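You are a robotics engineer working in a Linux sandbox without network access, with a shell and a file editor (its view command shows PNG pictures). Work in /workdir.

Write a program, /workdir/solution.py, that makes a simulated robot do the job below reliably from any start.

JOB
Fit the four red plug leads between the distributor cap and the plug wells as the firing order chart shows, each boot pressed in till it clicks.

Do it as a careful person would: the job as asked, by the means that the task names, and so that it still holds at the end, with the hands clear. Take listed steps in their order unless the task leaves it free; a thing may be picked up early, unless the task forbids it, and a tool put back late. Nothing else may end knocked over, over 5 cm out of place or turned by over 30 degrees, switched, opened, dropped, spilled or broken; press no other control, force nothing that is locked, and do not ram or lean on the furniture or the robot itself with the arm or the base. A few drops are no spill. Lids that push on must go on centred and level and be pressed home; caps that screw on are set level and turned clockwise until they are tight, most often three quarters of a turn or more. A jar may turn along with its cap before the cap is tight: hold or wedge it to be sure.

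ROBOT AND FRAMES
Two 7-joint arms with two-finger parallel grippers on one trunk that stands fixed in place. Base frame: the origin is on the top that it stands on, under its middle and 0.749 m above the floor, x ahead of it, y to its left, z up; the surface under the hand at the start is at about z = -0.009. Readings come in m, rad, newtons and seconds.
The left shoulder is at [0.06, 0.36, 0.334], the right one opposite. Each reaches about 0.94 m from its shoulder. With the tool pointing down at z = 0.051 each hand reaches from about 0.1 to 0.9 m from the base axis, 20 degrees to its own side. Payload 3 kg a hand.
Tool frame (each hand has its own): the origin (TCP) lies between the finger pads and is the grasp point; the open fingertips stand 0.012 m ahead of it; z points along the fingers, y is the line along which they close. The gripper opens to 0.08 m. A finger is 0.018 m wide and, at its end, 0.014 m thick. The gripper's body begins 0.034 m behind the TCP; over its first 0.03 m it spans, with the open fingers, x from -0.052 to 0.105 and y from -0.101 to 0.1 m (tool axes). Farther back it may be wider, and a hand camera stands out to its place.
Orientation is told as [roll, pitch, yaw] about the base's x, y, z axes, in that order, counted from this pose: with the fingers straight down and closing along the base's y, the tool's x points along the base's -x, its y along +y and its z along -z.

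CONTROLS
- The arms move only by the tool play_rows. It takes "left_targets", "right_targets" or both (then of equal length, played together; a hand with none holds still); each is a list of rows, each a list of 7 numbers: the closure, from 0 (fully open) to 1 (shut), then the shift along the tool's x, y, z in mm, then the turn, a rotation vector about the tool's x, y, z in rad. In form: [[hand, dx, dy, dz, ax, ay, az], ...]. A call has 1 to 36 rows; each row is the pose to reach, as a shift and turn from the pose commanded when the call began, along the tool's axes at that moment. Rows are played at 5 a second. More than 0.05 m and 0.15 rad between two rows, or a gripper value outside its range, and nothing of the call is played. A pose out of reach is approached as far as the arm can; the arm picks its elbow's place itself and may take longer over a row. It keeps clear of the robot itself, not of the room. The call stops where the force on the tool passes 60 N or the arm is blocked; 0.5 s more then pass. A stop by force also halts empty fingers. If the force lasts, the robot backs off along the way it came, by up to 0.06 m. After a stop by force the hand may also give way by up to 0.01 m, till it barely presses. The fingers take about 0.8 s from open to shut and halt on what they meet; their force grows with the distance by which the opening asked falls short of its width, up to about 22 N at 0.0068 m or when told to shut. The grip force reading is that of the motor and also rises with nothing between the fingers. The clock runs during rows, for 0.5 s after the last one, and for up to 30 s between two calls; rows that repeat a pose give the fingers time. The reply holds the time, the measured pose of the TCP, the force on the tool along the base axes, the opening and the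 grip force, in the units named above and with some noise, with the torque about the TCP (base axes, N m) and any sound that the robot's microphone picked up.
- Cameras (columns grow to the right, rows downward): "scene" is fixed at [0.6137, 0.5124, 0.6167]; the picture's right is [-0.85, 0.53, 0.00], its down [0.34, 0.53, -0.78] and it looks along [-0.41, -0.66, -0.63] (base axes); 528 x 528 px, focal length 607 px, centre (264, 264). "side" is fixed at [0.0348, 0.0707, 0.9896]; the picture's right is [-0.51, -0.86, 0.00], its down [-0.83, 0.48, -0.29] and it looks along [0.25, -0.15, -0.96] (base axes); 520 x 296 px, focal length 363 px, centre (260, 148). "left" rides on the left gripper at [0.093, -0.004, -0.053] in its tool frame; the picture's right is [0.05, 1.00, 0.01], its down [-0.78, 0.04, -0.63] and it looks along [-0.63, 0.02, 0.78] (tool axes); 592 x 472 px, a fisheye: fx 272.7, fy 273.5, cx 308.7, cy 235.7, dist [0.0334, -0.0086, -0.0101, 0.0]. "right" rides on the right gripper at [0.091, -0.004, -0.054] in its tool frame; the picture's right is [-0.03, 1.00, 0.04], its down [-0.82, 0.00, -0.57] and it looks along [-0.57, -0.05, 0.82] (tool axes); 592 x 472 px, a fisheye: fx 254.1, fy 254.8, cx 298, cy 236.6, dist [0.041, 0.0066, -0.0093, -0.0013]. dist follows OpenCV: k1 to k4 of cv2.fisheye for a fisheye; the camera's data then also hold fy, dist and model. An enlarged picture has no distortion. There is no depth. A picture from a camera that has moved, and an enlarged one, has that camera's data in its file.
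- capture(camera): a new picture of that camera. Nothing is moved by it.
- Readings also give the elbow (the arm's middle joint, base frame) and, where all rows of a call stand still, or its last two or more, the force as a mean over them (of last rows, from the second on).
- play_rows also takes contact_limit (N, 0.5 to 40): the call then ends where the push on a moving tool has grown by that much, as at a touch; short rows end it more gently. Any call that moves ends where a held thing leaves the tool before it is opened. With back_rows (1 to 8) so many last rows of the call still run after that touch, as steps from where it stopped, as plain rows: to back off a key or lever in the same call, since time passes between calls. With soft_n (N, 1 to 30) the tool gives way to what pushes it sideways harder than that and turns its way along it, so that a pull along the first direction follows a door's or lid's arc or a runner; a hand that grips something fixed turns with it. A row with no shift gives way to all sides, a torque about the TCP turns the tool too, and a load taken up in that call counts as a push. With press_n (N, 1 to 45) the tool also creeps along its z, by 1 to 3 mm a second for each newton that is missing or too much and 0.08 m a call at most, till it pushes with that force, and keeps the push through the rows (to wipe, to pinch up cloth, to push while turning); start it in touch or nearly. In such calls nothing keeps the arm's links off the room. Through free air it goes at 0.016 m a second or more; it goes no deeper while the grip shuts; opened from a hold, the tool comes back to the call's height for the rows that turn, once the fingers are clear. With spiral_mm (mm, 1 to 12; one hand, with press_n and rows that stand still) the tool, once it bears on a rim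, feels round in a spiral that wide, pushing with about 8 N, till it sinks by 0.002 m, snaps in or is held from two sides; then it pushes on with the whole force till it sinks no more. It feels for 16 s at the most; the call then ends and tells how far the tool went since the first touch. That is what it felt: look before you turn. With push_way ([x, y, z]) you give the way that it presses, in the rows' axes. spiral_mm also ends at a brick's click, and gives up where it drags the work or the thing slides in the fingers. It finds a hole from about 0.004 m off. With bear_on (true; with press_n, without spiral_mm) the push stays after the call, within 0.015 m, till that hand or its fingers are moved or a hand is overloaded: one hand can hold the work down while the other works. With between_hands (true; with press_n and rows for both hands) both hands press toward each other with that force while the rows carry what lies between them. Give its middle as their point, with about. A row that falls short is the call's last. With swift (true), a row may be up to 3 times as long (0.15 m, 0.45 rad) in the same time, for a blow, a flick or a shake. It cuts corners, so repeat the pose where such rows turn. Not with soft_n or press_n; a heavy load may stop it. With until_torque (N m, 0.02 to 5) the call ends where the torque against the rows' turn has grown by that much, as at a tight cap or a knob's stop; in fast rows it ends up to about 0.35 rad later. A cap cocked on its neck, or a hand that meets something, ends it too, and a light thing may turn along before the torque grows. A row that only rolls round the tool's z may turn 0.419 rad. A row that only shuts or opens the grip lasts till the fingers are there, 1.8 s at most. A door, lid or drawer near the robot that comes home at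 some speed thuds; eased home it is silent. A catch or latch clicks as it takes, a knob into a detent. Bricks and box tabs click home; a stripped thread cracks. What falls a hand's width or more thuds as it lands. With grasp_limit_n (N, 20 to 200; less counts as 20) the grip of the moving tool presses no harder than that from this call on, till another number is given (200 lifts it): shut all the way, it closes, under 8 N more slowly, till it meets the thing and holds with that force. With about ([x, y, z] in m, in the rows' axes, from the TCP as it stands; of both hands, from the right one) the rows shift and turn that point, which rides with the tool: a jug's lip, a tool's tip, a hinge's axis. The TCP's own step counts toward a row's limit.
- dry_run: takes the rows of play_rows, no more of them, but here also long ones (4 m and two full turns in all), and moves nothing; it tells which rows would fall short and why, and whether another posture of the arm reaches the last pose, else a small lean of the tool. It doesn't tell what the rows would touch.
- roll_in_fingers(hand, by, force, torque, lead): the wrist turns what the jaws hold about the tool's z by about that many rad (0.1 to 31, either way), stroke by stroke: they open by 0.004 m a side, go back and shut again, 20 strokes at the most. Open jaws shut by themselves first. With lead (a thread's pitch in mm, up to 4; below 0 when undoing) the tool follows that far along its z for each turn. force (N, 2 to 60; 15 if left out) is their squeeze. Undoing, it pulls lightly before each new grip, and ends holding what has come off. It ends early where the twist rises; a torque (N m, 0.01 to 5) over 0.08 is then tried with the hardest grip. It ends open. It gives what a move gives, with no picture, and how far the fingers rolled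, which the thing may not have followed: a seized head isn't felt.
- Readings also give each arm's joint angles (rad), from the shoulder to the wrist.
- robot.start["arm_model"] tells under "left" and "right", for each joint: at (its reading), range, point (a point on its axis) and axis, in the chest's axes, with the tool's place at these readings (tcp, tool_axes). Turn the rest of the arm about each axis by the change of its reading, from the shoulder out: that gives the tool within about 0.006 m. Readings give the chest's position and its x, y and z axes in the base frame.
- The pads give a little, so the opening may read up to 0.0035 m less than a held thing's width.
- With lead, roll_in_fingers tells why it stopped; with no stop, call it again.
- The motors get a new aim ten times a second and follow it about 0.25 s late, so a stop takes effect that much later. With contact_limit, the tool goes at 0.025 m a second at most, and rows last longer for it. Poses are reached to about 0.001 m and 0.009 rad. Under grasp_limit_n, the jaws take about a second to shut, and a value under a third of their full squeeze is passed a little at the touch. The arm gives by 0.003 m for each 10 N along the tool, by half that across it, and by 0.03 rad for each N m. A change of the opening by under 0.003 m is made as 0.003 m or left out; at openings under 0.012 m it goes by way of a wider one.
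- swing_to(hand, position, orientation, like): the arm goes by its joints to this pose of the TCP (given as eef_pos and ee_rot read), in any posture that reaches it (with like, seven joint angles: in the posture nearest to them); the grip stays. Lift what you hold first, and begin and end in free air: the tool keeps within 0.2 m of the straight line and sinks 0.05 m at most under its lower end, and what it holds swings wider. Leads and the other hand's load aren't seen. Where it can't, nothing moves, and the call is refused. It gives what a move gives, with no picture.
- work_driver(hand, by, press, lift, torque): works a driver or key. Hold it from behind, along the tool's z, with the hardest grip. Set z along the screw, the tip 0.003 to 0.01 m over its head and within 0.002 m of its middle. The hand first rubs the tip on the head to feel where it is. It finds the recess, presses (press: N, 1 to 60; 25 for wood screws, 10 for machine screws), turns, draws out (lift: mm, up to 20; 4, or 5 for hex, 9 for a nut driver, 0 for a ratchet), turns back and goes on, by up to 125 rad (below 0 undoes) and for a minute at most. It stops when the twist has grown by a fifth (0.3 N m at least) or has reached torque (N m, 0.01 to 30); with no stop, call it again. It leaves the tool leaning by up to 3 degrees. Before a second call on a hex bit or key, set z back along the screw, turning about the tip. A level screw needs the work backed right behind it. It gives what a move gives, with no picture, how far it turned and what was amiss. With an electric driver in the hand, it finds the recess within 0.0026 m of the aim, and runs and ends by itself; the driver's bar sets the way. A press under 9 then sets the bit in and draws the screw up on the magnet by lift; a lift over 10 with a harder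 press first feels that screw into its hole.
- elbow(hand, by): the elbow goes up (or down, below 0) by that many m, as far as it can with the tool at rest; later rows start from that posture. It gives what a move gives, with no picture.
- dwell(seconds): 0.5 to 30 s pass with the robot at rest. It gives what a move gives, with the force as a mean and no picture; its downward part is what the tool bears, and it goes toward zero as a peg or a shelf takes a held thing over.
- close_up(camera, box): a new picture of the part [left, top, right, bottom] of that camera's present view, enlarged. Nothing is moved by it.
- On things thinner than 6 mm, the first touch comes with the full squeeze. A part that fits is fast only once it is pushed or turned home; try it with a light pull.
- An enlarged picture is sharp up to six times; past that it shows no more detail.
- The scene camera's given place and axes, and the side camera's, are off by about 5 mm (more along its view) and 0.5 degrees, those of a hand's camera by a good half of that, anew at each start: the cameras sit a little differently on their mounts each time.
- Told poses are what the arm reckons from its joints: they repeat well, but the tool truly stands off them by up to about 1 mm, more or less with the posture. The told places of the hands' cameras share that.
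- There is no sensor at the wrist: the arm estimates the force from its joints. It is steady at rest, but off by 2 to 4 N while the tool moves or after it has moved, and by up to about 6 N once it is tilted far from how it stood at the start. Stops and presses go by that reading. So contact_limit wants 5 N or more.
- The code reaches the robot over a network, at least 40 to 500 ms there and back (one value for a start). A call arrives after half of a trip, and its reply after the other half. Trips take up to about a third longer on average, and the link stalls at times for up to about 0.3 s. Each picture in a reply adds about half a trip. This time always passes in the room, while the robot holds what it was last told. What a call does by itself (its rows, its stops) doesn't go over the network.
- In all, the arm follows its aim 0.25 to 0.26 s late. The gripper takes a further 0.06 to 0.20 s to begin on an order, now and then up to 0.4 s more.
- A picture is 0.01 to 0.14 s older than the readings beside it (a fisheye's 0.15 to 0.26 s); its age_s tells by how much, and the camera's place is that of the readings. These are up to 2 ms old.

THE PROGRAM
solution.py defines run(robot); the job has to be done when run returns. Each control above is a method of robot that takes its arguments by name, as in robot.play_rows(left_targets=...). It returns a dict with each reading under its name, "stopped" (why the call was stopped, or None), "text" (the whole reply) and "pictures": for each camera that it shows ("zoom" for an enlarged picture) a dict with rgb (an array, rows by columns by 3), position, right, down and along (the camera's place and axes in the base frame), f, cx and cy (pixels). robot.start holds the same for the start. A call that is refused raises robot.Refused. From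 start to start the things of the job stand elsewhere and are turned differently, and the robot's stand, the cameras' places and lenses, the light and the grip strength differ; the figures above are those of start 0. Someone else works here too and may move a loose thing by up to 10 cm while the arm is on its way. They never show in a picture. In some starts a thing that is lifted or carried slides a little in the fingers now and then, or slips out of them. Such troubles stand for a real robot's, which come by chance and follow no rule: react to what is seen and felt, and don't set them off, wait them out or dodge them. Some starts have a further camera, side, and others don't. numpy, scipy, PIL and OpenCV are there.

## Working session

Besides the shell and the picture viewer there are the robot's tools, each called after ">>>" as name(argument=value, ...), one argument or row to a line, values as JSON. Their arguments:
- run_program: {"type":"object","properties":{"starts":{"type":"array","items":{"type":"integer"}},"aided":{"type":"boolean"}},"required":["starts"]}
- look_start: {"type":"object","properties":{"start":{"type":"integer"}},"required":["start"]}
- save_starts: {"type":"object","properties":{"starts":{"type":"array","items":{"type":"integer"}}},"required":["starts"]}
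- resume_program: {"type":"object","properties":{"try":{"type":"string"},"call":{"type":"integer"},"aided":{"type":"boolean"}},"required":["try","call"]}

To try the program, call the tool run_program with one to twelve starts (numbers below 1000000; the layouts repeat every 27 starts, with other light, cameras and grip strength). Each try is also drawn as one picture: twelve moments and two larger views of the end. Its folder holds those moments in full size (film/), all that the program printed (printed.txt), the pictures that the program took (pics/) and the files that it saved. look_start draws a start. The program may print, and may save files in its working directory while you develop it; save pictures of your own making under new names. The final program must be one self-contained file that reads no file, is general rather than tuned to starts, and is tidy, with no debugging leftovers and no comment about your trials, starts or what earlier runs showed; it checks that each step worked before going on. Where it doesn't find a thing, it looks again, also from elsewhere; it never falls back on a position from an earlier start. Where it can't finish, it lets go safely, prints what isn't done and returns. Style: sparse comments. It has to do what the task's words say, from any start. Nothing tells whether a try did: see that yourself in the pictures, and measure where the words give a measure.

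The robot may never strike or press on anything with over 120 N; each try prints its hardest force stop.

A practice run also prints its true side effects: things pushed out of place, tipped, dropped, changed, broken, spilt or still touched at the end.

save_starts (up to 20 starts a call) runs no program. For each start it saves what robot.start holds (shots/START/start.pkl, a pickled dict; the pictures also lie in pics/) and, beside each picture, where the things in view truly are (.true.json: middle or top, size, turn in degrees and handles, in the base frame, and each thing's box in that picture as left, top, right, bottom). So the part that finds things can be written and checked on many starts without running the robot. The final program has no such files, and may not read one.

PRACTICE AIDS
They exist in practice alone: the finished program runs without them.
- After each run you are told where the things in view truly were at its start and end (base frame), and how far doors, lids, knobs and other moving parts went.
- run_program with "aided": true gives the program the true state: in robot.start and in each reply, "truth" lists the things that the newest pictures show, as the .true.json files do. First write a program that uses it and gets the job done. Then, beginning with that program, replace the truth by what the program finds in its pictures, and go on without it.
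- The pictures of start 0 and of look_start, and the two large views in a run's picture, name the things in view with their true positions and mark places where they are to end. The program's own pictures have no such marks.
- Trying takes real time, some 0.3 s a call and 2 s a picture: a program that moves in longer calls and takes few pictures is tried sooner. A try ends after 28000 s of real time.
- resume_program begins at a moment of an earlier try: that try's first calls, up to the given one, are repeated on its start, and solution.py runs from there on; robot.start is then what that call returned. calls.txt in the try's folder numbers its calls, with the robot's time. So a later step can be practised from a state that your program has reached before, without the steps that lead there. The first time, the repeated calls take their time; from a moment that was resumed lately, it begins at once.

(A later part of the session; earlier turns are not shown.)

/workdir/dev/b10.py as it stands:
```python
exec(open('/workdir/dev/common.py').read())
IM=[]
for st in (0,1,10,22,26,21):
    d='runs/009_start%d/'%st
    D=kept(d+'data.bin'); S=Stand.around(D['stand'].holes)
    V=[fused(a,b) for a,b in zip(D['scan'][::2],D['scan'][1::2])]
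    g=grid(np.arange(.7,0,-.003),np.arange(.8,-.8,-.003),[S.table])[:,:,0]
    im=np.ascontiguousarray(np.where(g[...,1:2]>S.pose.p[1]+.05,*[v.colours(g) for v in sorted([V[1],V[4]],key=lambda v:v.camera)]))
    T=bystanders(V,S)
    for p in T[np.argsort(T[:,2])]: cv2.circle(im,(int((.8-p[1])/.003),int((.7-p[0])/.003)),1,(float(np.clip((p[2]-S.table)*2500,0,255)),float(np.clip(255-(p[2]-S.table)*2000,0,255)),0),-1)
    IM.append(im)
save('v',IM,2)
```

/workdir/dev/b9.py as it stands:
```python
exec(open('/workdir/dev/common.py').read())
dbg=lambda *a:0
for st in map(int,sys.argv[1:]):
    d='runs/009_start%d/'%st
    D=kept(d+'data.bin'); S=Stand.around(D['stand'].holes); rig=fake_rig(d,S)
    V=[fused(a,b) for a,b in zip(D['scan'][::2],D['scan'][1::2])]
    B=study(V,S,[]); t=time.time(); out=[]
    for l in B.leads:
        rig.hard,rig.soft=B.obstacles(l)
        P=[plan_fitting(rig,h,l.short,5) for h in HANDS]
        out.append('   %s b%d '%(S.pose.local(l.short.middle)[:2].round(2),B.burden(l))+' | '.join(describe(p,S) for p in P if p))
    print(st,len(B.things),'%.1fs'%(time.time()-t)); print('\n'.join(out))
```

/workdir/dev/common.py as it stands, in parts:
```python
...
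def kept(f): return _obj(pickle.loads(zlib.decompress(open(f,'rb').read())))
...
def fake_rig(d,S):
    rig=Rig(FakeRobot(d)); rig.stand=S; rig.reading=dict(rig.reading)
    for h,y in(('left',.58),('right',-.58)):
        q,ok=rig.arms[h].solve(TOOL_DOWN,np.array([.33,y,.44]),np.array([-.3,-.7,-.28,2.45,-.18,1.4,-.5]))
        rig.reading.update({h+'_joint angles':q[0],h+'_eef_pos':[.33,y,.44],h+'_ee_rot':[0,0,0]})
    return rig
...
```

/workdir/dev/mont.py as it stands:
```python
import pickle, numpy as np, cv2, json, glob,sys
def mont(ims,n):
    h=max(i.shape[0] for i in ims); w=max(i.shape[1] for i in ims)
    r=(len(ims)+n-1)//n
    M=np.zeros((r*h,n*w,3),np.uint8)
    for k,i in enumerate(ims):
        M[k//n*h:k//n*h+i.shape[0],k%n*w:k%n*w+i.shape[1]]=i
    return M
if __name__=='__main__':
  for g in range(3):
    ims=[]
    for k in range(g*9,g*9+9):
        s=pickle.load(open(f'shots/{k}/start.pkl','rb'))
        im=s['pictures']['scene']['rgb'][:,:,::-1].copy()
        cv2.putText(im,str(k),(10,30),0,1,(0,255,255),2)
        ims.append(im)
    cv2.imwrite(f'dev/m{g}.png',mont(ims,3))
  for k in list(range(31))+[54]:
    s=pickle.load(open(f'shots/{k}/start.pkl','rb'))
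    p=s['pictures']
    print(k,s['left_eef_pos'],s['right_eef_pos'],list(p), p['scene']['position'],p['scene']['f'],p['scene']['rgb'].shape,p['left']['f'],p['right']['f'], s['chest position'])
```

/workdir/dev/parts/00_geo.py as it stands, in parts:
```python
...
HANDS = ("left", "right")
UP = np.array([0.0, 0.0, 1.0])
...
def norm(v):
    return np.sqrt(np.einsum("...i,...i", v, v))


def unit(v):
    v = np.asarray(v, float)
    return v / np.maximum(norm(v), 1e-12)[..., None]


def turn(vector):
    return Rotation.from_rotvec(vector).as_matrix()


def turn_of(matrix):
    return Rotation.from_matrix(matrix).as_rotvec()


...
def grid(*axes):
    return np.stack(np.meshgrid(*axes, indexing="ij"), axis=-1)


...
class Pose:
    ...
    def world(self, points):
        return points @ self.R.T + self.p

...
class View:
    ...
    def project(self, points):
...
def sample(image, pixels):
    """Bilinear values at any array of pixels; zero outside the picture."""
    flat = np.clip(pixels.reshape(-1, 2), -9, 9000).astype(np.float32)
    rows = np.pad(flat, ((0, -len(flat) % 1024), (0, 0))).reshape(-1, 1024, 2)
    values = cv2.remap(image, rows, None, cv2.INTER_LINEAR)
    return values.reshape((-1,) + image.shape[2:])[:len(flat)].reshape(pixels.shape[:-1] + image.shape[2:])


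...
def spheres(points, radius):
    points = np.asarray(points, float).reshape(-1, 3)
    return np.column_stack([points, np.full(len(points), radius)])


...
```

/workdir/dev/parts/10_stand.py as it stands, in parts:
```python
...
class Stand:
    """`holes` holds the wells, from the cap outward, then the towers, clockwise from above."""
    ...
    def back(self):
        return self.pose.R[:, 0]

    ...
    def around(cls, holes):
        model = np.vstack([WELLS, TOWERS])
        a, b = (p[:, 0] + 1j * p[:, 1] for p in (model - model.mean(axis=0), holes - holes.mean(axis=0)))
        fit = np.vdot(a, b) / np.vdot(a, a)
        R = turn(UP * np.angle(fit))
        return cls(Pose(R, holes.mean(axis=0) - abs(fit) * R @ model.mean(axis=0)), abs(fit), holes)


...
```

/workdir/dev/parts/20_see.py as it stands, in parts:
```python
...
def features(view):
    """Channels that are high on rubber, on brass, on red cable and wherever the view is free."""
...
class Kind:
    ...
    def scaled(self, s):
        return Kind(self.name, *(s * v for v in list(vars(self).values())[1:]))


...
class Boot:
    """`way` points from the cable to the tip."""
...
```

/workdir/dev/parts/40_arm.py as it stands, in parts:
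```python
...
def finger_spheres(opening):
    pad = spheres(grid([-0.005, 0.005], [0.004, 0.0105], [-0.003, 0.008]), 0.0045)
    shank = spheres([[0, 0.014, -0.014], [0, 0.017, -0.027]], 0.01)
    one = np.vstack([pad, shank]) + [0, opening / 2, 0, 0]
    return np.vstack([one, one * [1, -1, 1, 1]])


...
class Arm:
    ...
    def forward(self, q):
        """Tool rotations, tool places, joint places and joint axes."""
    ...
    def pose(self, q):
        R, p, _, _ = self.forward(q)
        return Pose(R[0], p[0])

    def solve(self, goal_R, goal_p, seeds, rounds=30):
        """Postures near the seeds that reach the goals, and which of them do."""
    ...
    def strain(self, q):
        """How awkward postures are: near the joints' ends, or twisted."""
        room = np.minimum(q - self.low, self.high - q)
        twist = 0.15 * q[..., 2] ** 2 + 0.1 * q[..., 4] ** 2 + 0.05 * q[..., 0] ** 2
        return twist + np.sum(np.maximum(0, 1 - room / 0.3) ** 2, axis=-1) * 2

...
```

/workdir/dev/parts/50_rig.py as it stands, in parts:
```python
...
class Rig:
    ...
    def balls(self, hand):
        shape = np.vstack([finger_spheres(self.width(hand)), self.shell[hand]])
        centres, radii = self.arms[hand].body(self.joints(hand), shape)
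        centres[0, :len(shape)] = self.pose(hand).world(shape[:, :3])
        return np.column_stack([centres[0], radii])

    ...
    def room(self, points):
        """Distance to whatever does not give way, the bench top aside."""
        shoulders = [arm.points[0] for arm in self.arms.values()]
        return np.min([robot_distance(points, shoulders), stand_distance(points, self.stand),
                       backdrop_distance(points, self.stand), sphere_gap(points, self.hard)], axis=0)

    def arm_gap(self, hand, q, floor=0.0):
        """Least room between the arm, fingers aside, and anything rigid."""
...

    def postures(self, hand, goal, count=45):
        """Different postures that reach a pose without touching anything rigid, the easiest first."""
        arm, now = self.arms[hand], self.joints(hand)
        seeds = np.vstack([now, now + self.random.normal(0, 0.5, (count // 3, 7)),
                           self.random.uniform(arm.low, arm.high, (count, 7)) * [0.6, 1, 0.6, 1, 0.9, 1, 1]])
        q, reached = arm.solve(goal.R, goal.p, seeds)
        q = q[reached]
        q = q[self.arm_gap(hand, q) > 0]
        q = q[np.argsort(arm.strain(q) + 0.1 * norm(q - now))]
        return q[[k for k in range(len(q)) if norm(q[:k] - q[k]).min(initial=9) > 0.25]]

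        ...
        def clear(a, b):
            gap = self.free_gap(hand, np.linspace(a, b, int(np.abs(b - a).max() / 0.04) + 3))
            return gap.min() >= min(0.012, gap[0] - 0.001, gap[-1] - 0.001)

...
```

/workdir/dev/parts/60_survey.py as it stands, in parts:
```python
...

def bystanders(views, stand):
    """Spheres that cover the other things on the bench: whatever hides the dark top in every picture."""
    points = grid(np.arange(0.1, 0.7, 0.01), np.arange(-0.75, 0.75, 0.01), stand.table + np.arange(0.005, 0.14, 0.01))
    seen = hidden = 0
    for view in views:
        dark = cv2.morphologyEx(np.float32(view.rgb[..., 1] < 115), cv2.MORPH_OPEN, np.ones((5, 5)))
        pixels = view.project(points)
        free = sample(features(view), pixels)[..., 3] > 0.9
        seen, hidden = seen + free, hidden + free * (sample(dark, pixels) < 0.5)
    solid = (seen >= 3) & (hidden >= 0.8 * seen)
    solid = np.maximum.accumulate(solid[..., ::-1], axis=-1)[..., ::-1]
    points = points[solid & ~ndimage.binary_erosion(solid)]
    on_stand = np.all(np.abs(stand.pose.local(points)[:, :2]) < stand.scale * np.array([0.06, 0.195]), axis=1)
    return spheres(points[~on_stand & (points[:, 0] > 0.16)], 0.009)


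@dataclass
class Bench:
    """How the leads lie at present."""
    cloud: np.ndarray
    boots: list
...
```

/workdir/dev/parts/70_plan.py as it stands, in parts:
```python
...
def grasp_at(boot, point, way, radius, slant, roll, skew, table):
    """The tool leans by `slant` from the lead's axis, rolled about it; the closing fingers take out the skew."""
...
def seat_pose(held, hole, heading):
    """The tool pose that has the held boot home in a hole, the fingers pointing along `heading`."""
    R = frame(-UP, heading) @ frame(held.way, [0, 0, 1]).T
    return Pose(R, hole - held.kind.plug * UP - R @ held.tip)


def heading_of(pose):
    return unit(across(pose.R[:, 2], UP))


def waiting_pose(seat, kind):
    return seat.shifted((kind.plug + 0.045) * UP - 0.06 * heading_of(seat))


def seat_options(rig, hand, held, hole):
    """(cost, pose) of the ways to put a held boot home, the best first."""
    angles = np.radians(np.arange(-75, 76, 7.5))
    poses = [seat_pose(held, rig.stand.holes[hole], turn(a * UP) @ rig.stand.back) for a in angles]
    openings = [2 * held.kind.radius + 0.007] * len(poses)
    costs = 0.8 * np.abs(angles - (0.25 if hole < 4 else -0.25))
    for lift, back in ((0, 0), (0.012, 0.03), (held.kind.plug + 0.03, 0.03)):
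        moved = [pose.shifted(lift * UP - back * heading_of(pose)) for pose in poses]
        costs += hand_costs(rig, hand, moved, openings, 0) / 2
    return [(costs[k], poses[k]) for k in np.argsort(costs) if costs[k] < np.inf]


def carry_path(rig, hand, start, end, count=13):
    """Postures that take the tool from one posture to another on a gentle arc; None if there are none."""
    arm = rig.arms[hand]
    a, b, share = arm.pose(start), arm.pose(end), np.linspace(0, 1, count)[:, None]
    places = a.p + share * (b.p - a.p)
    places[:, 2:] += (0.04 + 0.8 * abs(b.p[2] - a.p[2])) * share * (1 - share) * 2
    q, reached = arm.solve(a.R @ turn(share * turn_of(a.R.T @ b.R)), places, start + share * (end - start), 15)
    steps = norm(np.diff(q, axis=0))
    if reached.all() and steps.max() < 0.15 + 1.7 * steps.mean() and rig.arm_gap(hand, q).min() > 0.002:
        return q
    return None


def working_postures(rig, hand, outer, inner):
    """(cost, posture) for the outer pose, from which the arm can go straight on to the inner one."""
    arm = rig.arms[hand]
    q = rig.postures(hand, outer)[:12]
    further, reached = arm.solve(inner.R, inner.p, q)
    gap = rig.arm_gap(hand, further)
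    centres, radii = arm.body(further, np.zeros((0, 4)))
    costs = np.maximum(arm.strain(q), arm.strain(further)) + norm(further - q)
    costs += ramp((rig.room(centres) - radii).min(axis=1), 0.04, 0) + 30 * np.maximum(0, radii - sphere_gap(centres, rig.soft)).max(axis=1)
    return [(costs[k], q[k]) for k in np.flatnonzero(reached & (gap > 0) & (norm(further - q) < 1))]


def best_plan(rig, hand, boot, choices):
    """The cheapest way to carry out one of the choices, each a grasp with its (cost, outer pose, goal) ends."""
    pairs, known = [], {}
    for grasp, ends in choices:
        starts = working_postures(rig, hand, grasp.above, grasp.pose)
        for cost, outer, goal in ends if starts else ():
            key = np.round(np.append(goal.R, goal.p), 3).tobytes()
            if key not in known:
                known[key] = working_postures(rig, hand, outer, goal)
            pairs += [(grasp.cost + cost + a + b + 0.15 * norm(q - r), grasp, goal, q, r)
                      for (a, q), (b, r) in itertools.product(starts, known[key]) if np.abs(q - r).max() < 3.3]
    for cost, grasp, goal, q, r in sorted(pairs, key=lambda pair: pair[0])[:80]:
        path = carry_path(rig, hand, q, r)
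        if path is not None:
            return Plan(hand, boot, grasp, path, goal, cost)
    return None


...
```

View /workdir/dev/v.png

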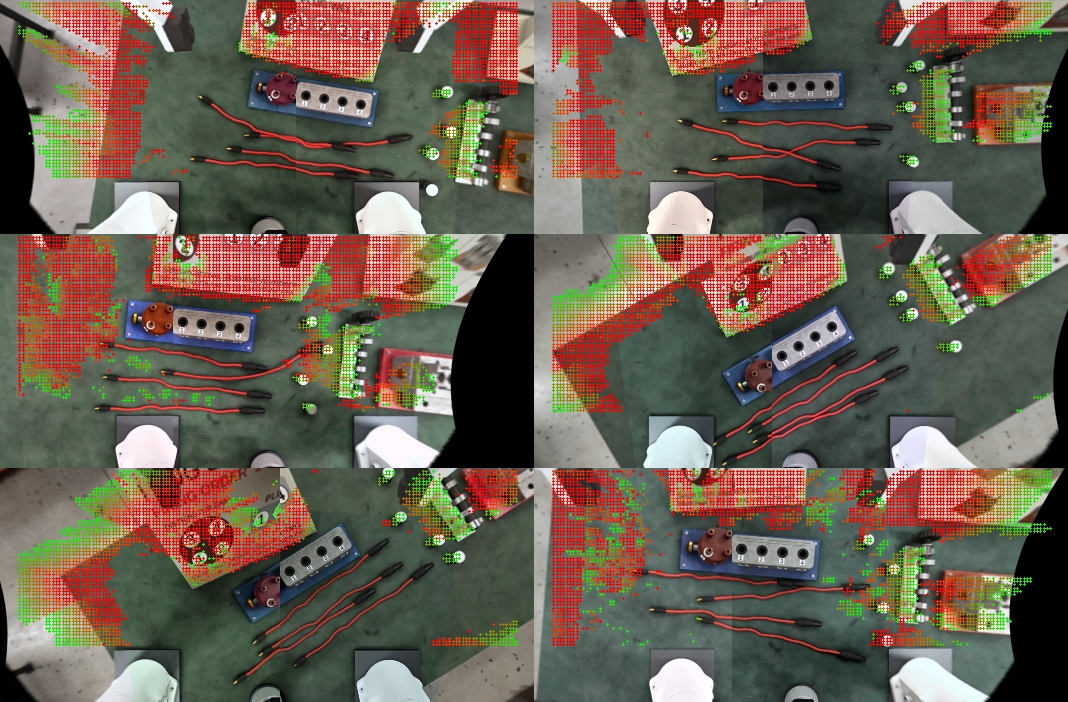

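```bash
cd /workdir && python3 - <<'E'
f='dev/parts/60_survey.py';s=open(f).read()
a=s.index("def bystanders");b=s.index("@dataclass\nclass Bench")
s=s[:a]+'''def bystanders(views, stand):
    """Spheres that cover the light things beside and behind the stand, which hide the bench in every picture."""
    local = grid(np.arange(-0.3, 0.2, 0.008), np.arange(-0.44, 0.42, 0.008), np.arange(0.005, 0.14, 0.01))
    points = stand.pose.world(local)
    seen = hidden = 0
    for view in views:
        pixels = view.project(points)
        free = sample(features(view), pixels)[..., 3] > 0.9
        light = sample(cv2.morphologyEx(view.rgb.min(axis=-1), cv2.MORPH_CLOSE, np.ones((5, 5))), pixels)
        if free[..., 0].any():
            seen, hidden = seen + free, hidden + free * (light > 1.6 * np.median(light[..., 0][free[..., 0]]))
    solid = (seen >= 3) & (hidden >= 0.8 * seen)
    solid[..., :3] = ndimage.binary_opening(solid[..., 2], np.ones((2, 2)))[..., None]
    solid = np.minimum.accumulate(solid, axis=-1)
    x, y = local[..., 0] / stand.scale, local[..., 1] / stand.scale
    apart = (x > 0.06) | (y < -0.2) | ((x > 0) & (y > 0.2))
    return spheres(points[solid & ~ndimage.binary_erosion(solid) & apart] - 0.005 * UP, 0.009)


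'''+s[b:]
open(f,'w').write(s)
E
python3 dev/b10.py; (python3 dev/b9.py 0 1 2 3 9 10 > /tmp/o1 2>&1 & python3 dev/b9.py 13 15 16 21 22 26 > /tmp/o2 2>&1; wait); cat /tmp/o1 /tmp/o2
```

```text
0 3707 7.2s
   [-0.19  0.21] b0 l c3.7 g0.3 sl50 ro0 sk0 az-15 | r c3.9 g0.3 sl64 ro0 sk0 az15
   [-0.06  0.31] b0 l c4.4 g0.3 sl50 ro0 sk0 az-15 | r c3.2 g0.3 sl64 ro0 sk0 az15
   [-0.14  0.16] b4 
   [-0.23  0.31] b0 l c4.8 g1.4 sl50 ro2 sk30 az-15 | r c3.7 g0.3 sl64 ro0 sk0 az15
1 2718 3.9s
   [-0.09  0.15] b0 
   [-0.19  0.18] b3 
   [-0.09  0.28] b0 
   [-0.23  0.3 ] b0 
2 2420 3.5s
   [-0.26  0.17] b0 
   [-0.11  0.34] b0 
   [-0.2   0.23] b12 
   [-0.1   0.23] b0 
3 2635 3.5s
   [-0.22  0.16] b0 
   [-0.06  0.33] b0 r c5.8 g2.3 sl64 ro-2 sk-30 az15
   [-0.16  0.19] b3 r c4.4 g0.3 sl64 ro0 sk0 az15
   [-0.09  0.15] b0 
9 2713 2.3s
   [-0.14  0.19] b0 
   [-0.07  0.3 ] b0 
   [-0.24  0.3 ] b0 
   [-0.19  0.32] b0 
10 2188 4.6s
   [-0.14  0.05] b0 
   [-0.08  0.24] b0 l c4.8 g1.5 sl64 ro2 sk30 az-45
   [-0.18  0.22] b0 
   [-0.27  0.23] b0 
13 2608 4.0s
   [-0.09  0.25] b0 
   [-0.14  0.21] b0 
   [-0.19  0.21] b0 
   [-0.16  0.29] b1 
15 3337 6.1s
   [-0.09  0.21] b0 
   [-0.15  0.15] b0 
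   [-0.13  0.32] b0 
   [-0.21  0.3 ] b0 
16 3826 6.2s
   [-0.09  0.32] b0 l c4.3 g0.4 sl50 ro0 sk0 az0
   [-0.12  0.2 ] b0 l c6.4 g3.0 sl64 ro4 sk30 az-45
   [-0.18  0.2 ] b2 
   [-0.25  0.28] b4 
21 1501 4.5s
   [-0.14  0.12] b0 
   [-0.21  0.12] b0 
   [-0.19  0.26] b0 l c4.8 g0.2 sl57 ro0 sk0 az-30
   [-0.08  0.32] b0 l c3.4 g0.2 sl64 ro0 sk0 az-53
22 2291 1.7s
   [-0.13  0.19] b0 
   [-0.17  0.2 ] b0 
   [-0.18  0.31] b0 
   [-0.11  0.3 ] b0 r c7.3 g3.4 sl50 ro0 sk-45 az23
26 1779 0.1s
   [-0.1  0.2] b0 
   [-0.17  0.31] b0 
   [-0.15  0.2 ] b0 
   [-0.23  0.13] b0 
```

View /workdir/dev/v.png

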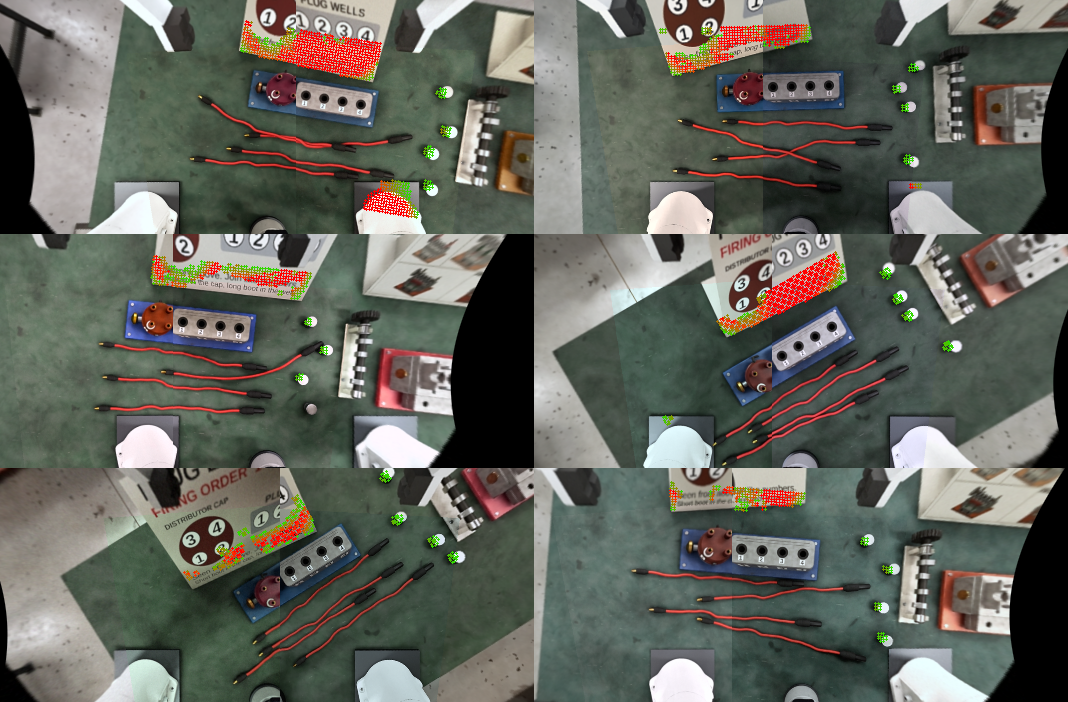

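```bash
cd /workdir && python3 - <<'E'
f='dev/parts/70_plan.py';s=open(f).read()
s=s.replace('''    for cost, grasp, goal, q, r in sorted(pairs''','''    dbg("    ends", [len(v) for v in known.values()], "pairs", len(pairs))
    for cost, grasp, goal, q, r in sorted(pairs''')
open(f,'w').write(s)
E
sed 's/^dbg=.*//' dev/b9.py > /tmp/b.py; python3 /tmp/b.py 1 13 9| cut -c1-150 | grep -v '^   \['
```

```text
links [[1.0, 0.02, 1.0, 1.0], [0.03, 1.0, 1.0, 1.0], [1.0, 1.0, 0.02, 1.0], [1.0, 1.0, 1.0, 0.02]] 0.3944732363078932
  plan left short [0.3363 0.2363 0.0043] grasps 0 seats []
    ends [] pairs 0
  plan right short [0.3363 0.2363 0.0043] grasps 0 seats []
    ends [] pairs 0
  plan left short [0.2244 0.2649 0.005 ] grasps 14 seats [4, 4, 4, 4, 4, 4, 4]
    ends [0, 1, 0, 0, 0, 0, 0, 0, 0, 0, 0, 0, 0, 0, 0, 7, 0, 1, 0, 0] pairs 21
  plan right short [0.2244 0.2649 0.005 ] grasps 14 seats [4, 4, 4, 4, 4, 4, 4]
    ends [0, 0, 0, 0, 0, 0, 0, 1, 0, 1, 0, 0, 0, 0, 1, 0, 0, 0, 1, 0, 0, 1, 0, 1, 0, 0] pairs 14
  plan left short [0.3383 0.367  0.003 ] grasps 19 seats [4, 4, 4, 4, 4, 4, 4, 4, 4]
    ends [0, 1, 0, 0, 0, 0, 0, 0, 0, 0, 0, 0, 0, 0, 0, 0, 0] pairs 5
  plan right short [0.3383 0.367  0.003 ] grasps 19 seats [4, 4, 4, 4, 4, 4, 4, 4, 4]
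    ends [0, 0, 0, 0, 0, 0, 0, 0, 0, 0, 0, 0, 0, 0, 0, 1, 0, 0, 1, 0, 0] pairs 4
  plan left short [0.1896 0.3824 0.0022] grasps 0 seats []
    ends [] pairs 0
  plan right short [0.1896 0.3824 0.0022] grasps 0 seats []
    ends [] pairs 0
1 2718 4.2s
links [[1.0, 1.0, 1.0, 0.03], [1.0, 1.0, 0.02, 1.0], [0.04, 1.0, 1.0, 1.0], [1.0, 0.09, 1.0, 1.0]] 0.39260594862034826
  plan left short [0.2862 0.2301 0.0023] grasps 2 seats [4, 4]
    ends [0, 5, 0, 0, 0, 1, 0, 0] pairs 12
  plan right short [0.2862 0.2301 0.0023] grasps 2 seats [4, 4]
    ends [1, 0, 1, 0, 1, 0, 0, 0] pairs 7
  plan left short [0.25   0.1895 0.0026] grasps 9 seats [4, 4, 4, 4, 4]
    ends [0, 2, 0, 0, 2, 1, 0, 0, 1, 0, 0, 0, 1, 0, 0, 0, 0, 0, 0] pairs 36
  plan right short [0.25   0.1895 0.0026] grasps 9 seats [4, 4, 4, 4, 4]
    ends [0, 0, 0, 0, 1, 0, 0, 0, 0, 0, 0, 0, 1, 0, 1, 0, 0, 0, 0] pairs 8
  plan left short [0.1991 0.1758 0.0119] grasps 1 seats [4]
    ends [1, 1, 1, 0] pairs 10
  plan right short [0.1991 0.1758 0.0119] grasps 1 seats [4]
    ends [] pairs 0
  plan left short [0.2198 0.2605 0.0022] grasps 9 seats [4, 4, 4, 4, 4]
    ends [0, 3, 0, 0] pairs 2
  plan right short [0.2198 0.2605 0.0022] grasps 9 seats [4, 4, 4, 4, 4]
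    ends [1, 0, 1, 0, 0, 0, 0, 0, 0, 0, 0, 0, 0, 0, 0] pairs 4
13 2608 3.9s
links [[0.03, 1.0, 1.0, 1.0], [1.0, 0.03, 1.0, 1.0], [1.0, 1.0, 0.03, 1.0], [1.0, 1.0, 1.0, 0.03]] 0.3945130978723646
  plan left short [ 0.2801  0.2264 -0.0005] grasps 9 seats [4, 4, 4]
    ends [3, 0, 0, 0, 1, 0, 0, 4, 1, 0, 0, 4] pairs 47
  plan right short [ 0.2801  0.2264 -0.0005] grasps 9 seats [4, 4, 4]
    ends [0, 0, 0, 0, 0, 0, 0, 0, 0, 1, 0, 0] pairs 2
  plan left short [ 0.3312  0.3318 -0.0012] grasps 4 seats [4, 4, 4]
    ends [3, 0, 0, 0, 0, 0, 0, 4, 2, 0, 0, 0] pairs 54
  plan right short [ 0.3312  0.3318 -0.0012] grasps 4 seats [4, 4, 4]
    ends [0, 0, 0, 0, 0, 1, 0, 0, 0, 1, 0, 0] pairs 1
  plan left short [ 0.1662  0.3235 -0.002 ] grasps 0 seats []
    ends [] pairs 0
  plan right short [ 0.1662  0.3235 -0.002 ] grasps 0 seats []
    ends [] pairs 0
  plan left short [ 0.216   0.3465 -0.0019] grasps 0 seats []
    ends [] pairs 0
  plan right short [ 0.216   0.3465 -0.0019] grasps 0 seats []
    ends [] pairs 0
9 2713 2.1s
```

```bash
cd /workdir && cat > dev/b11.py <<'E'
exec(open('/workdir/dev/common.py').read())
dbg=lambda *a:0
AZ=np.arange(-90,91,15)
for st in map(int,sys.argv[1:]):
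    d='runs/009_start%d/'%st
    D=kept(d+'data.bin'); S=Stand.around(D['stand'].holes); rig=fake_rig(d,S)
    if st==int(sys.argv[1]): print(rig.arms['left'].low,rig.arms['left'].high, rig.arms['left'].points[:,:],rig.arms['left'].at); print(AZ)
    print(st,S.pose.p,np.degrees(np.arctan2(*S.back[1::-1])).round())
    for hole,K in((5,SHORT),(2,LONG)):
      k=K.scaled(S.scale)
      for sl in (45,50,57,64):
        row=[]
        for h in HANDS:
            w=np.array([np.sin(np.radians(sl)),0,np.cos(np.radians(sl))]); held=Boot(k,(k.plug+.0165)*w+.005*np.array([-w[2],0,w[0]]),w)
            arm=rig.arms[h]; r=''
            for az in AZ:
                seat=seat_pose(held,S.holes[hole],turn(np.radians(az)*UP)@S.back)
                for g in (seat,waiting_pose(seat,k)):
                    q,ok=arm.solve(g.R,g.p,rig.random.uniform(arm.low,arm.high,(150,7)),50); q=q[ok]
                    gap=rig.arm_gap(h,q)
                    r+='.' if not len(q) else 'x' if gap.max()<0 else str(min(9,int(arm.strain(q[gap>0]).min()*2)))
                r+=' '
            row.append(r)
        print(hole,sl,' | '.join(row))
E
python3 dev/b11.py 1 13 22
```

```text
[-2.8623 -1.7279 -2.8623  0.1047 -2.8623 -0.576  -3.6477] [2.8623 1.7279 2.8623 3.0369 2.8623 3.1241 2.0769] [[ 0.06    0.36    0.334 ]
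 [ 0.06    0.36    0.334 ]
 [-0.0386  0.3636  0.6342]
 [ 0.0396  0.3587  0.66  ]
 [ 0.3918  0.3389  0.4872]
 [ 0.3918  0.3389  0.4872]
 [ 0.4795  0.3342  0.3801]] [ 0.0361 -0.3176  0.0251  2.5553  0.0105  0.9056  0.0539]
[-90 -75 -60 -45 -30 -15   0  15  30  45  60  75  90]
1 [ 0.4255  0.0641 -0.0042] 2.0
5 45 x0 00 01 12 3x 33 12 1x x2 33 x1 x0 x0  | .. 5. xx xx xx xx x4 31 10 11 x1 x0 x0 
5 50 x0 00 01 12 .x 4x 12 1x 2x 23 x1 x0 x0  | .. .. xx xx xx xx 34 22 11 21 x1 x1 x0 
5 57 x0 00 01 13 .. .x 12 05 1x 12 x1 x0 x0  | .. .. x. xx xx xx 44 42 12 33 x2 x1 x0 
5 64 x0 00 01 14 .. .. 12 02 01 01 x0 x0 x0  | .. .. x. xx xx xx 54 46 13 .6 .. x1 x0 
2 45 x0 x0 11 12 11 12 45 xx xx 23 11 00 00  | x0 x0 x1 x3 xx xx 14 21 22 41 11 00 00 
2 50 x0 x0 31 31 11 12 5x xx xx 23 11 00 00  | x0 x0 x1 22 xx 3x 14 12 52 x2 11 00 00 
2 57 x0 x1 42 .3 11 11 26 xx xx 23 01 00 00  | x0 x0 x1 12 2x 2x 13 12 .4 .x 11 00 00 
2 64 x0 x1 .3 .. 11 11 16 2x 2x 22 x1 x0 x0  | x0 x0 x1 12 13 1x 12 11 .. .. x1 x0 x0 
13 [ 0.4302 -0.0186 -0.0081] 11.0
5 45 00 11 11 23 22 24 12 x1 x3 11 00 x0 x0  | 01 12 xx xx xx 56 34 11 11 11 x1 x0 x0 
5 50 00 11 12 5x 22 12 13 32 25 11 x0 x0 x0  | 03 13 xx xx xx 56 23 21 11 21 x1 x0 x0 
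5 57 00 11 23 .. 33 11 13 1x 12 01 x0 x0 x0  | 1. 2x xx xx xx 66 44 12 42 44 x1 x0 x0 
5 64 00 11 23 .. 3x 11 02 02 x1 x0 x0 x0 x0  | 2. 3x xx xx xx 76 54 x1 x2 .. x1 x0 x0 
2 45 x0 x1 x1 11 12 43 xx xx xx xx 13 0. 0.  | x1 x1 x5 x3 13 12 11 23 21 11 x0 00 00 
2 50 x0 x1 x1 11 42 43 xx xx xx xx 1x 0. 0.  | x0 x1 x2 2x 1x 12 11 x4 32 11 x0 x0 00 
2 57 x0 x1 .2 11 33 44 xx xx xx xx x3 x. ..  | x0 x1 x2 1x 1x 11 11 .. .3 11 x0 x0 x0 
2 64 x1 x2 .. 11 12 64 xx xx xx xx x. .. ..  | x0 x0 x1 13 02 11 12 .. .4 12 x0 x0 x0 
22 [ 0.3336  0.0389 -0.0103] 30.0
5 45 x. .. .. x. 32 3x 2x 01 00 00 x0 x0 x0  | xx xx xx xx x3 4x 3x 11 11 11 x1 x0 x0 
5 50 x. .. .. x. 45 3x 2x 01 00 00 x0 x0 x0  | xx xx xx xx xx 5x 2x 31 21 21 x1 x0 x0 
5 57 x. .. .. xx 32 3. 0x 00 00 00 x0 x0 x0  | xx xx xx xx xx 6x 2x 11 .3 73 x1 x0 x0 
5 64 x. .. .. 4x 23 3x 0x 00 00 00 x0 x0 x0  | xx xx xx xx xx 4x 6x 11 .. .. x1 x0 x0 
2 45 x2 x1 x2 2x xx xx xx 12 00 00 00 00 00  | x1 x1 3x x3 12 12 22 22 11 10 00 00 00 
2 50 x2 x1 x3 1x xx xx xx 12 00 00 00 00 00  | x0 x1 23 23 12 11 32 .4 21 11 00 00 00 
2 57 .3 .6 x1 12 2x xx 2x 1x 00 00 00 00 00  | x0 x1 x2 1x 12 11 33 .. 22 11 00 00 00 
2 64 .. .. x1 11 1x 2x 23 1x 01 00 x0 x0 x.  | x0 x1 x1 01 01 11 33 .. 23 11 x0 x0 x0 
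```

```bash
cd /workdir && python3 - <<'E'
f='dev/parts/70_plan.py';s=open(f).read()
a=s.index("def carry_path");b=s.index("def working_postures")
s=s[:a]+'''def carry_path(rig, hand, start, end, held):
    """Postures that take a held boot from one posture to another on a gentle arc; None if there are none."""
    arm = rig.arms[hand]
    a, b, share = arm.pose(start), arm.pose(end), np.linspace(0, 1, 5)[:, None]
    spin, bow = turn_of(a.R.T @ b.R), 4 * share * (1 - share)
    load = np.vstack([finger_spheres(0.02), held.balls()])
    for stray in (0, 0.5, 1, 1):
        detour = (0.02 + 0.4 * abs(b.p[2] - a.p[2])) * UP + stray * rig.random.normal([0.04, 0, 0.04], 0.03)
        q = arm.solve(a.R @ turn(share * spin + bow * stray * rig.random.normal(0, 0.25, 3)),
                      a.p + share * (b.p - a.p) + bow * detour, start + share * (end - start), 6)[0]
        fine = np.vstack([np.linspace(u, v, 6) for u, v in zip(q, q[1:])])
        R, p, _, _ = arm.forward(fine)
        turning = norm(turn_of(R[:-1].transpose(0, 2, 1) @ R[1:])).sum()
        if turning > norm(spin) + 0.9 or norm(np.diff(p, axis=0)).sum() > norm(b.p - a.p) + 0.2:
            WHY.append("wild")
            continue
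        carried = p[:, None] + load[:, :3] @ R.transpose(0, 2, 1)
        gap = np.minimum(rig.room(carried), carried[..., 2] - rig.stand.table - 0.01) - load[:, 3]
        WHY.append("load" if gap.min() <= 0.01 else "arm")
        if gap.min() > 0.01 and rig.arm_gap(hand, fine).min() > 0:
            return q
    return None


WHY = []
'''+s[b:]
s=s.replace("carry_path(rig, hand, q, r)","carry_path(rig, hand, q, r, grasp.held)").replace("- 0.06 * heading_of(seat)","- 0.02 * heading_of(seat)").replace("[:80]","[:30]")
s=s.replace("((0, 0), (0.012, 0.03), (held.kind.plug + 0.03, 0.03))","((0, 0), (0.012, 0.025), (held.kind.plug + 0.03, 0.01))")
open(f,'w').write(s)
f='dev/b9.py';s=open(f).read()
s=s.replace("for p in P if p))","for p in P if p)+'   '+str([WHY.count(k) for k in('wild','load','arm')])); WHY.clear()")
open(f,'w').write(s)
E
(python3 dev/b9.py 1 2 3 9 10 > /tmp/o1 2>&1 & python3 dev/b9.py 13 15 21 22 > /tmp/o2 2>&1; wait); cat /tmp/o1 /tmp/o2
```

```text
1 2718 4.6s
   [-0.09  0.15] b0    [0, 0, 0]
   [-0.19  0.18] b3 l c6.4 g0.4 sl50 ro0 sk0 az-15 | r c5.3 g2.2 sl50 ro2 sk30 az15   [80, 0, 9]
   [-0.09  0.28] b0 l c6.1 g1.4 sl50 ro0 sk30 az-15 | r c4.8 g1.4 sl50 ro0 sk30 az15   [79, 0, 10]
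   [-0.23  0.3 ] b0    [0, 0, 0]
2 2420 4.4s
   [-0.26  0.17] b0    [0, 0, 0]
   [-0.11  0.34] b0 r c4.5 g1.0 sl50 ro1 sk15 az0   [4, 0, 5]
   [-0.2   0.23] b12 r c4.1 g1.2 sl50 ro1 sk15 az15   [90, 0, 31]
   [-0.1   0.23] b0    [0, 0, 0]
3 2635 3.5s
   [-0.22  0.16] b0    [0, 0, 0]
   [-0.06  0.33] b0 l c6.9 g0.9 sl50 ro1 sk15 az-30 | r c5.3 g0.9 sl64 ro0 sk0 az15   [76, 0, 3]
   [-0.16  0.19] b3 l c4.9 g0.3 sl64 ro0 sk0 az0 | r c5.3 g1.5 sl57 ro2 sk30 az15   [0, 0, 2]
   [-0.09  0.15] b0    [0, 0, 0]
9 2713 2.4s
   [-0.14  0.19] b0    [128, 0, 0]
   [-0.07  0.3 ] b0 r c4.9 g0.5 sl50 ro0 sk0 az0   [121, 0, 1]
   [-0.24  0.3 ] b0    [0, 0, 0]
   [-0.19  0.32] b0    [0, 0, 0]
10 2188 4.2s
   [-0.14  0.05] b0 l c5.6 g2.0 sl64 ro2 sk30 az-45   [17, 0, 1]
   [-0.08  0.24] b0 l c3.5 g0.4 sl64 ro0 sk0 az-45   [0, 0, 2]
   [-0.18  0.22] b0 l c4.2 g1.1 sl64 ro1 sk15 az-45 | r c5.7 g3.0 sl50 ro-2 sk45 az15   [1, 0, 3]
   [-0.27  0.23] b0    [0, 0, 0]
13 2608 4.9s
   [-0.09  0.25] b0 r c6.0 g0.9 sl64 ro1 sk15 az0   [120, 0, 1]
   [-0.14  0.21] b0 r c6.3 g1.4 sl57 ro1 sk15 az-15   [120, 0, 1]
   [-0.19  0.21] b0 l c7.0 g1.9 sl50 ro4 sk-30 az0   [20, 0, 2]
   [-0.16  0.29] b1    [132, 0, 0]
15 3337 6.4s
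   [-0.09  0.21] b0    [0, 0, 0]
   [-0.15  0.15] b0    [120, 0, 0]
   [-0.13  0.32] b0 l c5.0 g0.2 sl50 ro0 sk0 az-15   [24, 0, 3]
   [-0.21  0.3 ] b0 l c5.1 g1.2 sl50 ro1 sk30 az-15 | r c6.7 g1.1 sl57 ro-7 sk15 az0   [0, 0, 3]
21 1501 4.7s
   [-0.14  0.12] b0 l c5.0 g2.0 sl64 ro2 sk45 az-45 | r c6.9 g2.0 sl64 ro2 sk45 az-15   [36, 0, 2]
   [-0.21  0.12] b0    [0, 0, 0]
   [-0.19  0.26] b0 l c4.6 g0.2 sl57 ro0 sk0 az-45 | r c3.8 g1.4 sl50 ro3 sk30 az-30   [6, 0, 4]
   [-0.08  0.32] b0 l c3.5 g0.2 sl50 ro0 sk0 az-30   [9, 0, 1]
22 2291 2.0s
   [-0.13  0.19] b0    [0, 0, 0]
   [-0.17  0.2 ] b0    [0, 0, 0]
   [-0.18  0.31] b0 r c4.4 g0.4 sl64 ro0 sk0 az15   [0, 0, 7]
   [-0.11  0.3 ] b0    [21, 11, 0]
```

```bash
cd /workdir && cat > dev/b12.py <<'E'
exec(open('/workdir/dev/common.py').read())
dbg=lambda *a:0
np.set_printoptions(precision=1)
def show(rig,h,g,tag):
    arm=rig.arms[h]
    q,ok=arm.solve(g.R,g.p,rig.random.uniform(arm.low,arm.high,(600,7)),60); q=q[ok]
    q=q[rig.arm_gap(h,q)>0]; n=len(q); q=q[np.argsort(arm.strain(q))]; C=[]
    for x in q:
        if all(norm(x-c)>2.2 for c in C): C.append(x)
    print(tag,h[0],n,' '.join('%s %.1f;'%(str(x).replace('  ',' '),arm.strain(x)) for x in C[:3]))
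for st in (9,):
    d='runs/009_start%d/'%st
    D=kept(d+'data.bin'); S=Stand.around(D['stand'].holes); rig=fake_rig(d,S)
    for h in HANDS:
      for hole,K,sg in((5,SHORT,1),(1,LONG,-1)):
        k=K.scaled(S.scale)
        b=Boot(k,S.pose.world(np.array([-.15,.25 if sg>0 else -.18,.009])),S.pose.R@unit([0,sg,0 if sg>0 else -.7]))
        g=grasp_at(b,b.at(k.plug+.0165),b.way,k.radius,1.,0,0,S.table)
        show(rig,h,g.above,'grasp')
        for az in (-30,-15,0,15,30):
            show(rig,h,waiting_pose(seat_pose(g.held,S.holes[hole],turn(np.radians(az)*UP)@S.back),k),'  %d az%d'%(hole,az))
E
python3 dev/b12.py
```

```text
grasp l 232 [ 0.5 0.1 0.3 2.9 -0.6 0.7 -0.2] 0.6; [-0.9 0.9 1.4 2.8 -1.3 1.5 0.3] 0.6; [ 2.2 -1.2 -1.7 2.8 -1.4 1.8 0.3] 0.9;
  5 az-30 l 0 
  5 az-15 l 105 [ 0.3 -0.1 0.3 2.8 -2.6 0.6 -3.4] 0.9; [ 2.6 0.2 -1.9 2.8 -2.6 0.6 -3.2] 1.7; [-1.4 0.2 1.9 2.9 -2.5 0.8 -3.6] 2.9;
  5 az0 l 90 [-0.7 -0.3 1.5 2.8 -2.1 0.6 -3.4] 0.8; [ 2.3 0.6 -1.6 2.7 -2.2 0.3 -3.1] 1.1; [ 0.8 -0. -0.1 2.8 -2.1 0.8 -3.5] 1.4;
  5 az15 l 36 [-0.8 -0.3 1.6 2.7 -1.6 0.6 -3.6] 1.9; [ 2.3 0.5 -1.5 2.7 -1.5 0.4 -3.6] 2.0; [-0.9 1.6 1.4 2.9 -2.6 2.2 2. ] 3.7;
  5 az30 l 0 
grasp l 99 [ 0.9 0.4 0.2 2.2 -0.2 0.6 -3.3] 0.1; [-0.1 1.2 1.3 2.1 -1.3 1.2 -2.7] 0.4; [-2.6 -0.5 -2.5 2.2 -0.5 0.6 -3.1] 1.4;
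  1 az-30 l 77 [ 1.6 0.2 -0.7 2.5 -2.5 0.5 -3.4] 0.8; [-0.7 1.3 1.4 2.6 -2.6 1.3 1.8] 1.2; [-1.1 -0.4 2.1 2.4 -2.6 0.4 -3.1] 1.4;
  1 az-15 l 60 [ 2.1 0.5 -1.1 2.4 -2.  0.4 -3.4] 1.0; [-1. -0.6 1.9 2.4 -2.  0.3 -3.4] 1.0; [-0.6 1.5 1.4 2.6 -2.6 1.8 1.9] 1.3;
  1 az0 l 25 [-0.4 1.6 1.5 2.5 -2.5 2.1 2. ] 2.7; [ 2.8 -1.6 -1.7 2.5 -2.5 2.1 2. ] 4.1;
  1 az15 l 0 
  1 az30 l 0 
grasp r 234 [ 0.7 0.7 0.4 2.2 -0.5 -0.2 -3.3] 0.1; [ 0.7 0.7 0.7 2.1 0.9 -0.2 1.7] 0.2; [ 0.9 0.8 0.2 1.8 -2.2 -0.3 -1.6] 0.5;
  5 az-30 r 0 
  5 az-15 r 11 [ 0.  1.6 1.5 2.1 -2.5 2.1 2. ] 3.3;
  5 az0 r 23 [-0.1 1.5 1.4 2.2 -2.5 1.8 1.9] 1.7;
  5 az15 r 22 [-0.3 1.4 1.4 2.3 -2.6 1.5 1.8] 1.0;
  5 az30 r 71 [ 1.4 0.4 -0.5 2.1 -2.5 0.4 -3.4] 0.8; [-1.5 -0.5 2.4 2.1 -2.6 0.3 -3.2] 1.7; [-0.2 0.9 1.2 2.3 -2.5 1.  2. ] 2.1;
grasp r 173 [-1.1 0.9 1.5 2.8 -1.4 0.8 0. ] 0.8; [-0.6 -0.7 1.7 2.8 1.4 0.8 -1.8] 0.9; [ 2. -0.9 -1.7 2.8 -1.5 0.9 0. ] 1.1;
  1 az-30 r 0 
  1 az-15 r 33 [-0.5 1.6 1.5 2.6 -2.6 2.2 2. ] 3.1; [ 2.6 -1.6 -1.7 2.6 -2.6 2.2 2. ] 3.6;
  1 az0 r 59 [-0.9 -0.6 1.8 2.5 -2.  0.3 -3.2] 0.9; [ 2.2 0.5 -1.4 2.5 -2.  0.3 -3.3] 0.9; [-0.7 1.5 1.4 2.8 -2.7 1.8 1.9] 1.6;
  1 az15 r 110 [ 1.5 0.1 -0.7 2.6 -2.5 0.6 -3.4] 0.9; [-1.1 -0.3 1.9 2.6 -2.5 0.5 -3.2] 1.2; [-0.9 1.3 1.4 2.8 -2.7 1.4 1.8] 1.4;
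  1 az30 r 27 [-1.  1.2 1.4 2.7 -2.8 1.  1.7] 2.0; [ 2.2 -1.1 -1.8 2.7 -2.7 0.9 1.8] 2.3;
```

```bash
cd /workdir && python3 - <<'E'
f='dev/parts/70_plan.py';s=open(f).read()
a=s.index("    for stray in (0, 0.5, 1, 1):");b=s.index("        fine = np.vstack")
s=s[:a]+'''    seeds = start + share * (end - start)
    for stray, turns in itertools.product((0, 1), (a.R @ turn(share * spin), arm.forward(seeds)[0])):
        detour = (0.02 + 0.4 * abs(b.p[2] - a.p[2])) * UP + stray * rig.random.normal([0.03, 0, 0.05], 0.02)
        q = arm.solve(turns, a.p + share * (b.p - a.p) + bow * detour, seeds, 6)[0]
'''+s[b:]
s=s.replace(".max() < 3.3]",".max() < 4]").replace("norm(spin) + 0.9","norm(spin) + 1.3")
open(f,'w').write(s)
f='dev/parts/40_arm.py';s=open(f).read()
s=s.replace("0.1 * q[..., 4] ** 2","0.04 * q[..., 4] ** 2")
open(f,'w').write(s)
f='dev/parts/50_rig.py';s=open(f).read()
s=s.replace("count=45","count=75")
open(f,'w').write(s)
E
(python3 dev/b9.py 1 2 3 9 10 > /tmp/o1 2>&1 & python3 dev/b9.py 13 15 21 22 > /tmp/o2 2>&1; wait); cat /tmp/o1 /tmp/o2 | grep -v '\[0, 0, 0\]'
```

```text
1 2718 5.6s
   [-0.19  0.18] b3 r c4.7 g2.2 sl50 ro2 sk30 az15   [122, 0, 11]
   [-0.09  0.28] b0 l c5.0 g0.4 sl64 ro0 sk0 az-38 | r c4.9 g1.4 sl50 ro0 sk-30 az0   [17, 0, 2]
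2 2420 5.0s
   [-0.11  0.34] b0 r c4.5 g0.8 sl57 ro1 sk15 az0   [40, 0, 1]
   [-0.2   0.23] b12 l c5.4 g0.5 sl64 ro0 sk0 az0 | r c4.1 g0.9 sl57 ro1 sk15 az15   [109, 0, 2]
3 2635 5.0s
   [-0.06  0.33] b0 l c6.5 g0.9 sl50 ro1 sk15 az-30 | r c5.4 g1.5 sl64 ro3 sk30 az15   [38, 0, 6]
   [-0.16  0.19] b3 l c4.9 g0.6 sl50 ro0 sk0 az-30 | r c4.8 g1.5 sl57 ro2 sk30 az15   [80, 0, 5]
9 2713 3.1s
   [-0.14  0.19] b0 r c4.8 g1.6 sl57 ro-2 sk-30 az15   [121, 0, 1]
   [-0.07  0.3 ] b0 r c4.2 g0.5 sl50 ro0 sk0 az0   [121, 0, 1]
10 2188 4.9s
   [-0.14  0.05] b0 l c5.4 g2.0 sl64 ro2 sk30 az-45 | r c5.3 g2.0 sl57 ro-1 sk-15 az22   [5, 0, 2]
   [-0.08  0.24] b0 l c3.2 g0.4 sl64 ro0 sk0 az-45   [0, 0, 2]
   [-0.18  0.22] b0 l c3.9 g1.1 sl64 ro1 sk15 az-45 | r c5.4 g3.0 sl50 ro-2 sk45 az15   [7, 0, 2]
13 2608 6.6s
   [-0.09  0.25] b0 r c6.2 g1.5 sl64 ro2 sk30 az0   [120, 0, 1]
   [-0.14  0.21] b0 r c4.9 g1.4 sl57 ro1 sk15 az0   [120, 0, 1]
   [-0.19  0.21] b0 l c5.2 g1.9 sl50 ro4 sk-30 az-15 | r c7.2 g1.9 sl50 ro4 sk-30 az15   [33, 0, 7]
   [-0.16  0.29] b1 r c6.2 g1.4 sl64 ro2 sk30 az0   [144, 0, 1]
15 3337 8.6s
   [-0.15  0.15] b0    [120, 0, 0]
   [-0.13  0.32] b0 l c4.1 g0.2 sl50 ro0 sk0 az-15 | r c5.0 g1.3 sl50 ro2 sk30 az15   [23, 0, 4]
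   [-0.21  0.3 ] b0 l c5.0 g1.2 sl50 ro1 sk30 az0 | r c5.6 g1.1 sl57 ro-7 sk15 az0   [20, 0, 17]
21 1501 6.2s
   [-0.14  0.12] b0 l c4.7 g2.0 sl64 ro2 sk45 az-45 | r c4.7 g2.1 sl50 ro-1 sk-30 az15   [1, 0, 2]
   [-0.19  0.26] b0 l c3.2 g0.2 sl57 ro0 sk0 az-45 | r c4.1 g1.4 sl50 ro-6 sk15 az-30   [0, 0, 7]
   [-0.08  0.32] b0 l c2.7 g0.2 sl50 ro0 sk0 az-30   [0, 0, 1]
22 2291 2.7s
   [-0.18  0.31] b0 r c3.5 g0.4 sl57 ro0 sk0 az15   [0, 0, 2]
   [-0.11  0.3 ] b0    [91, 49, 0]
```

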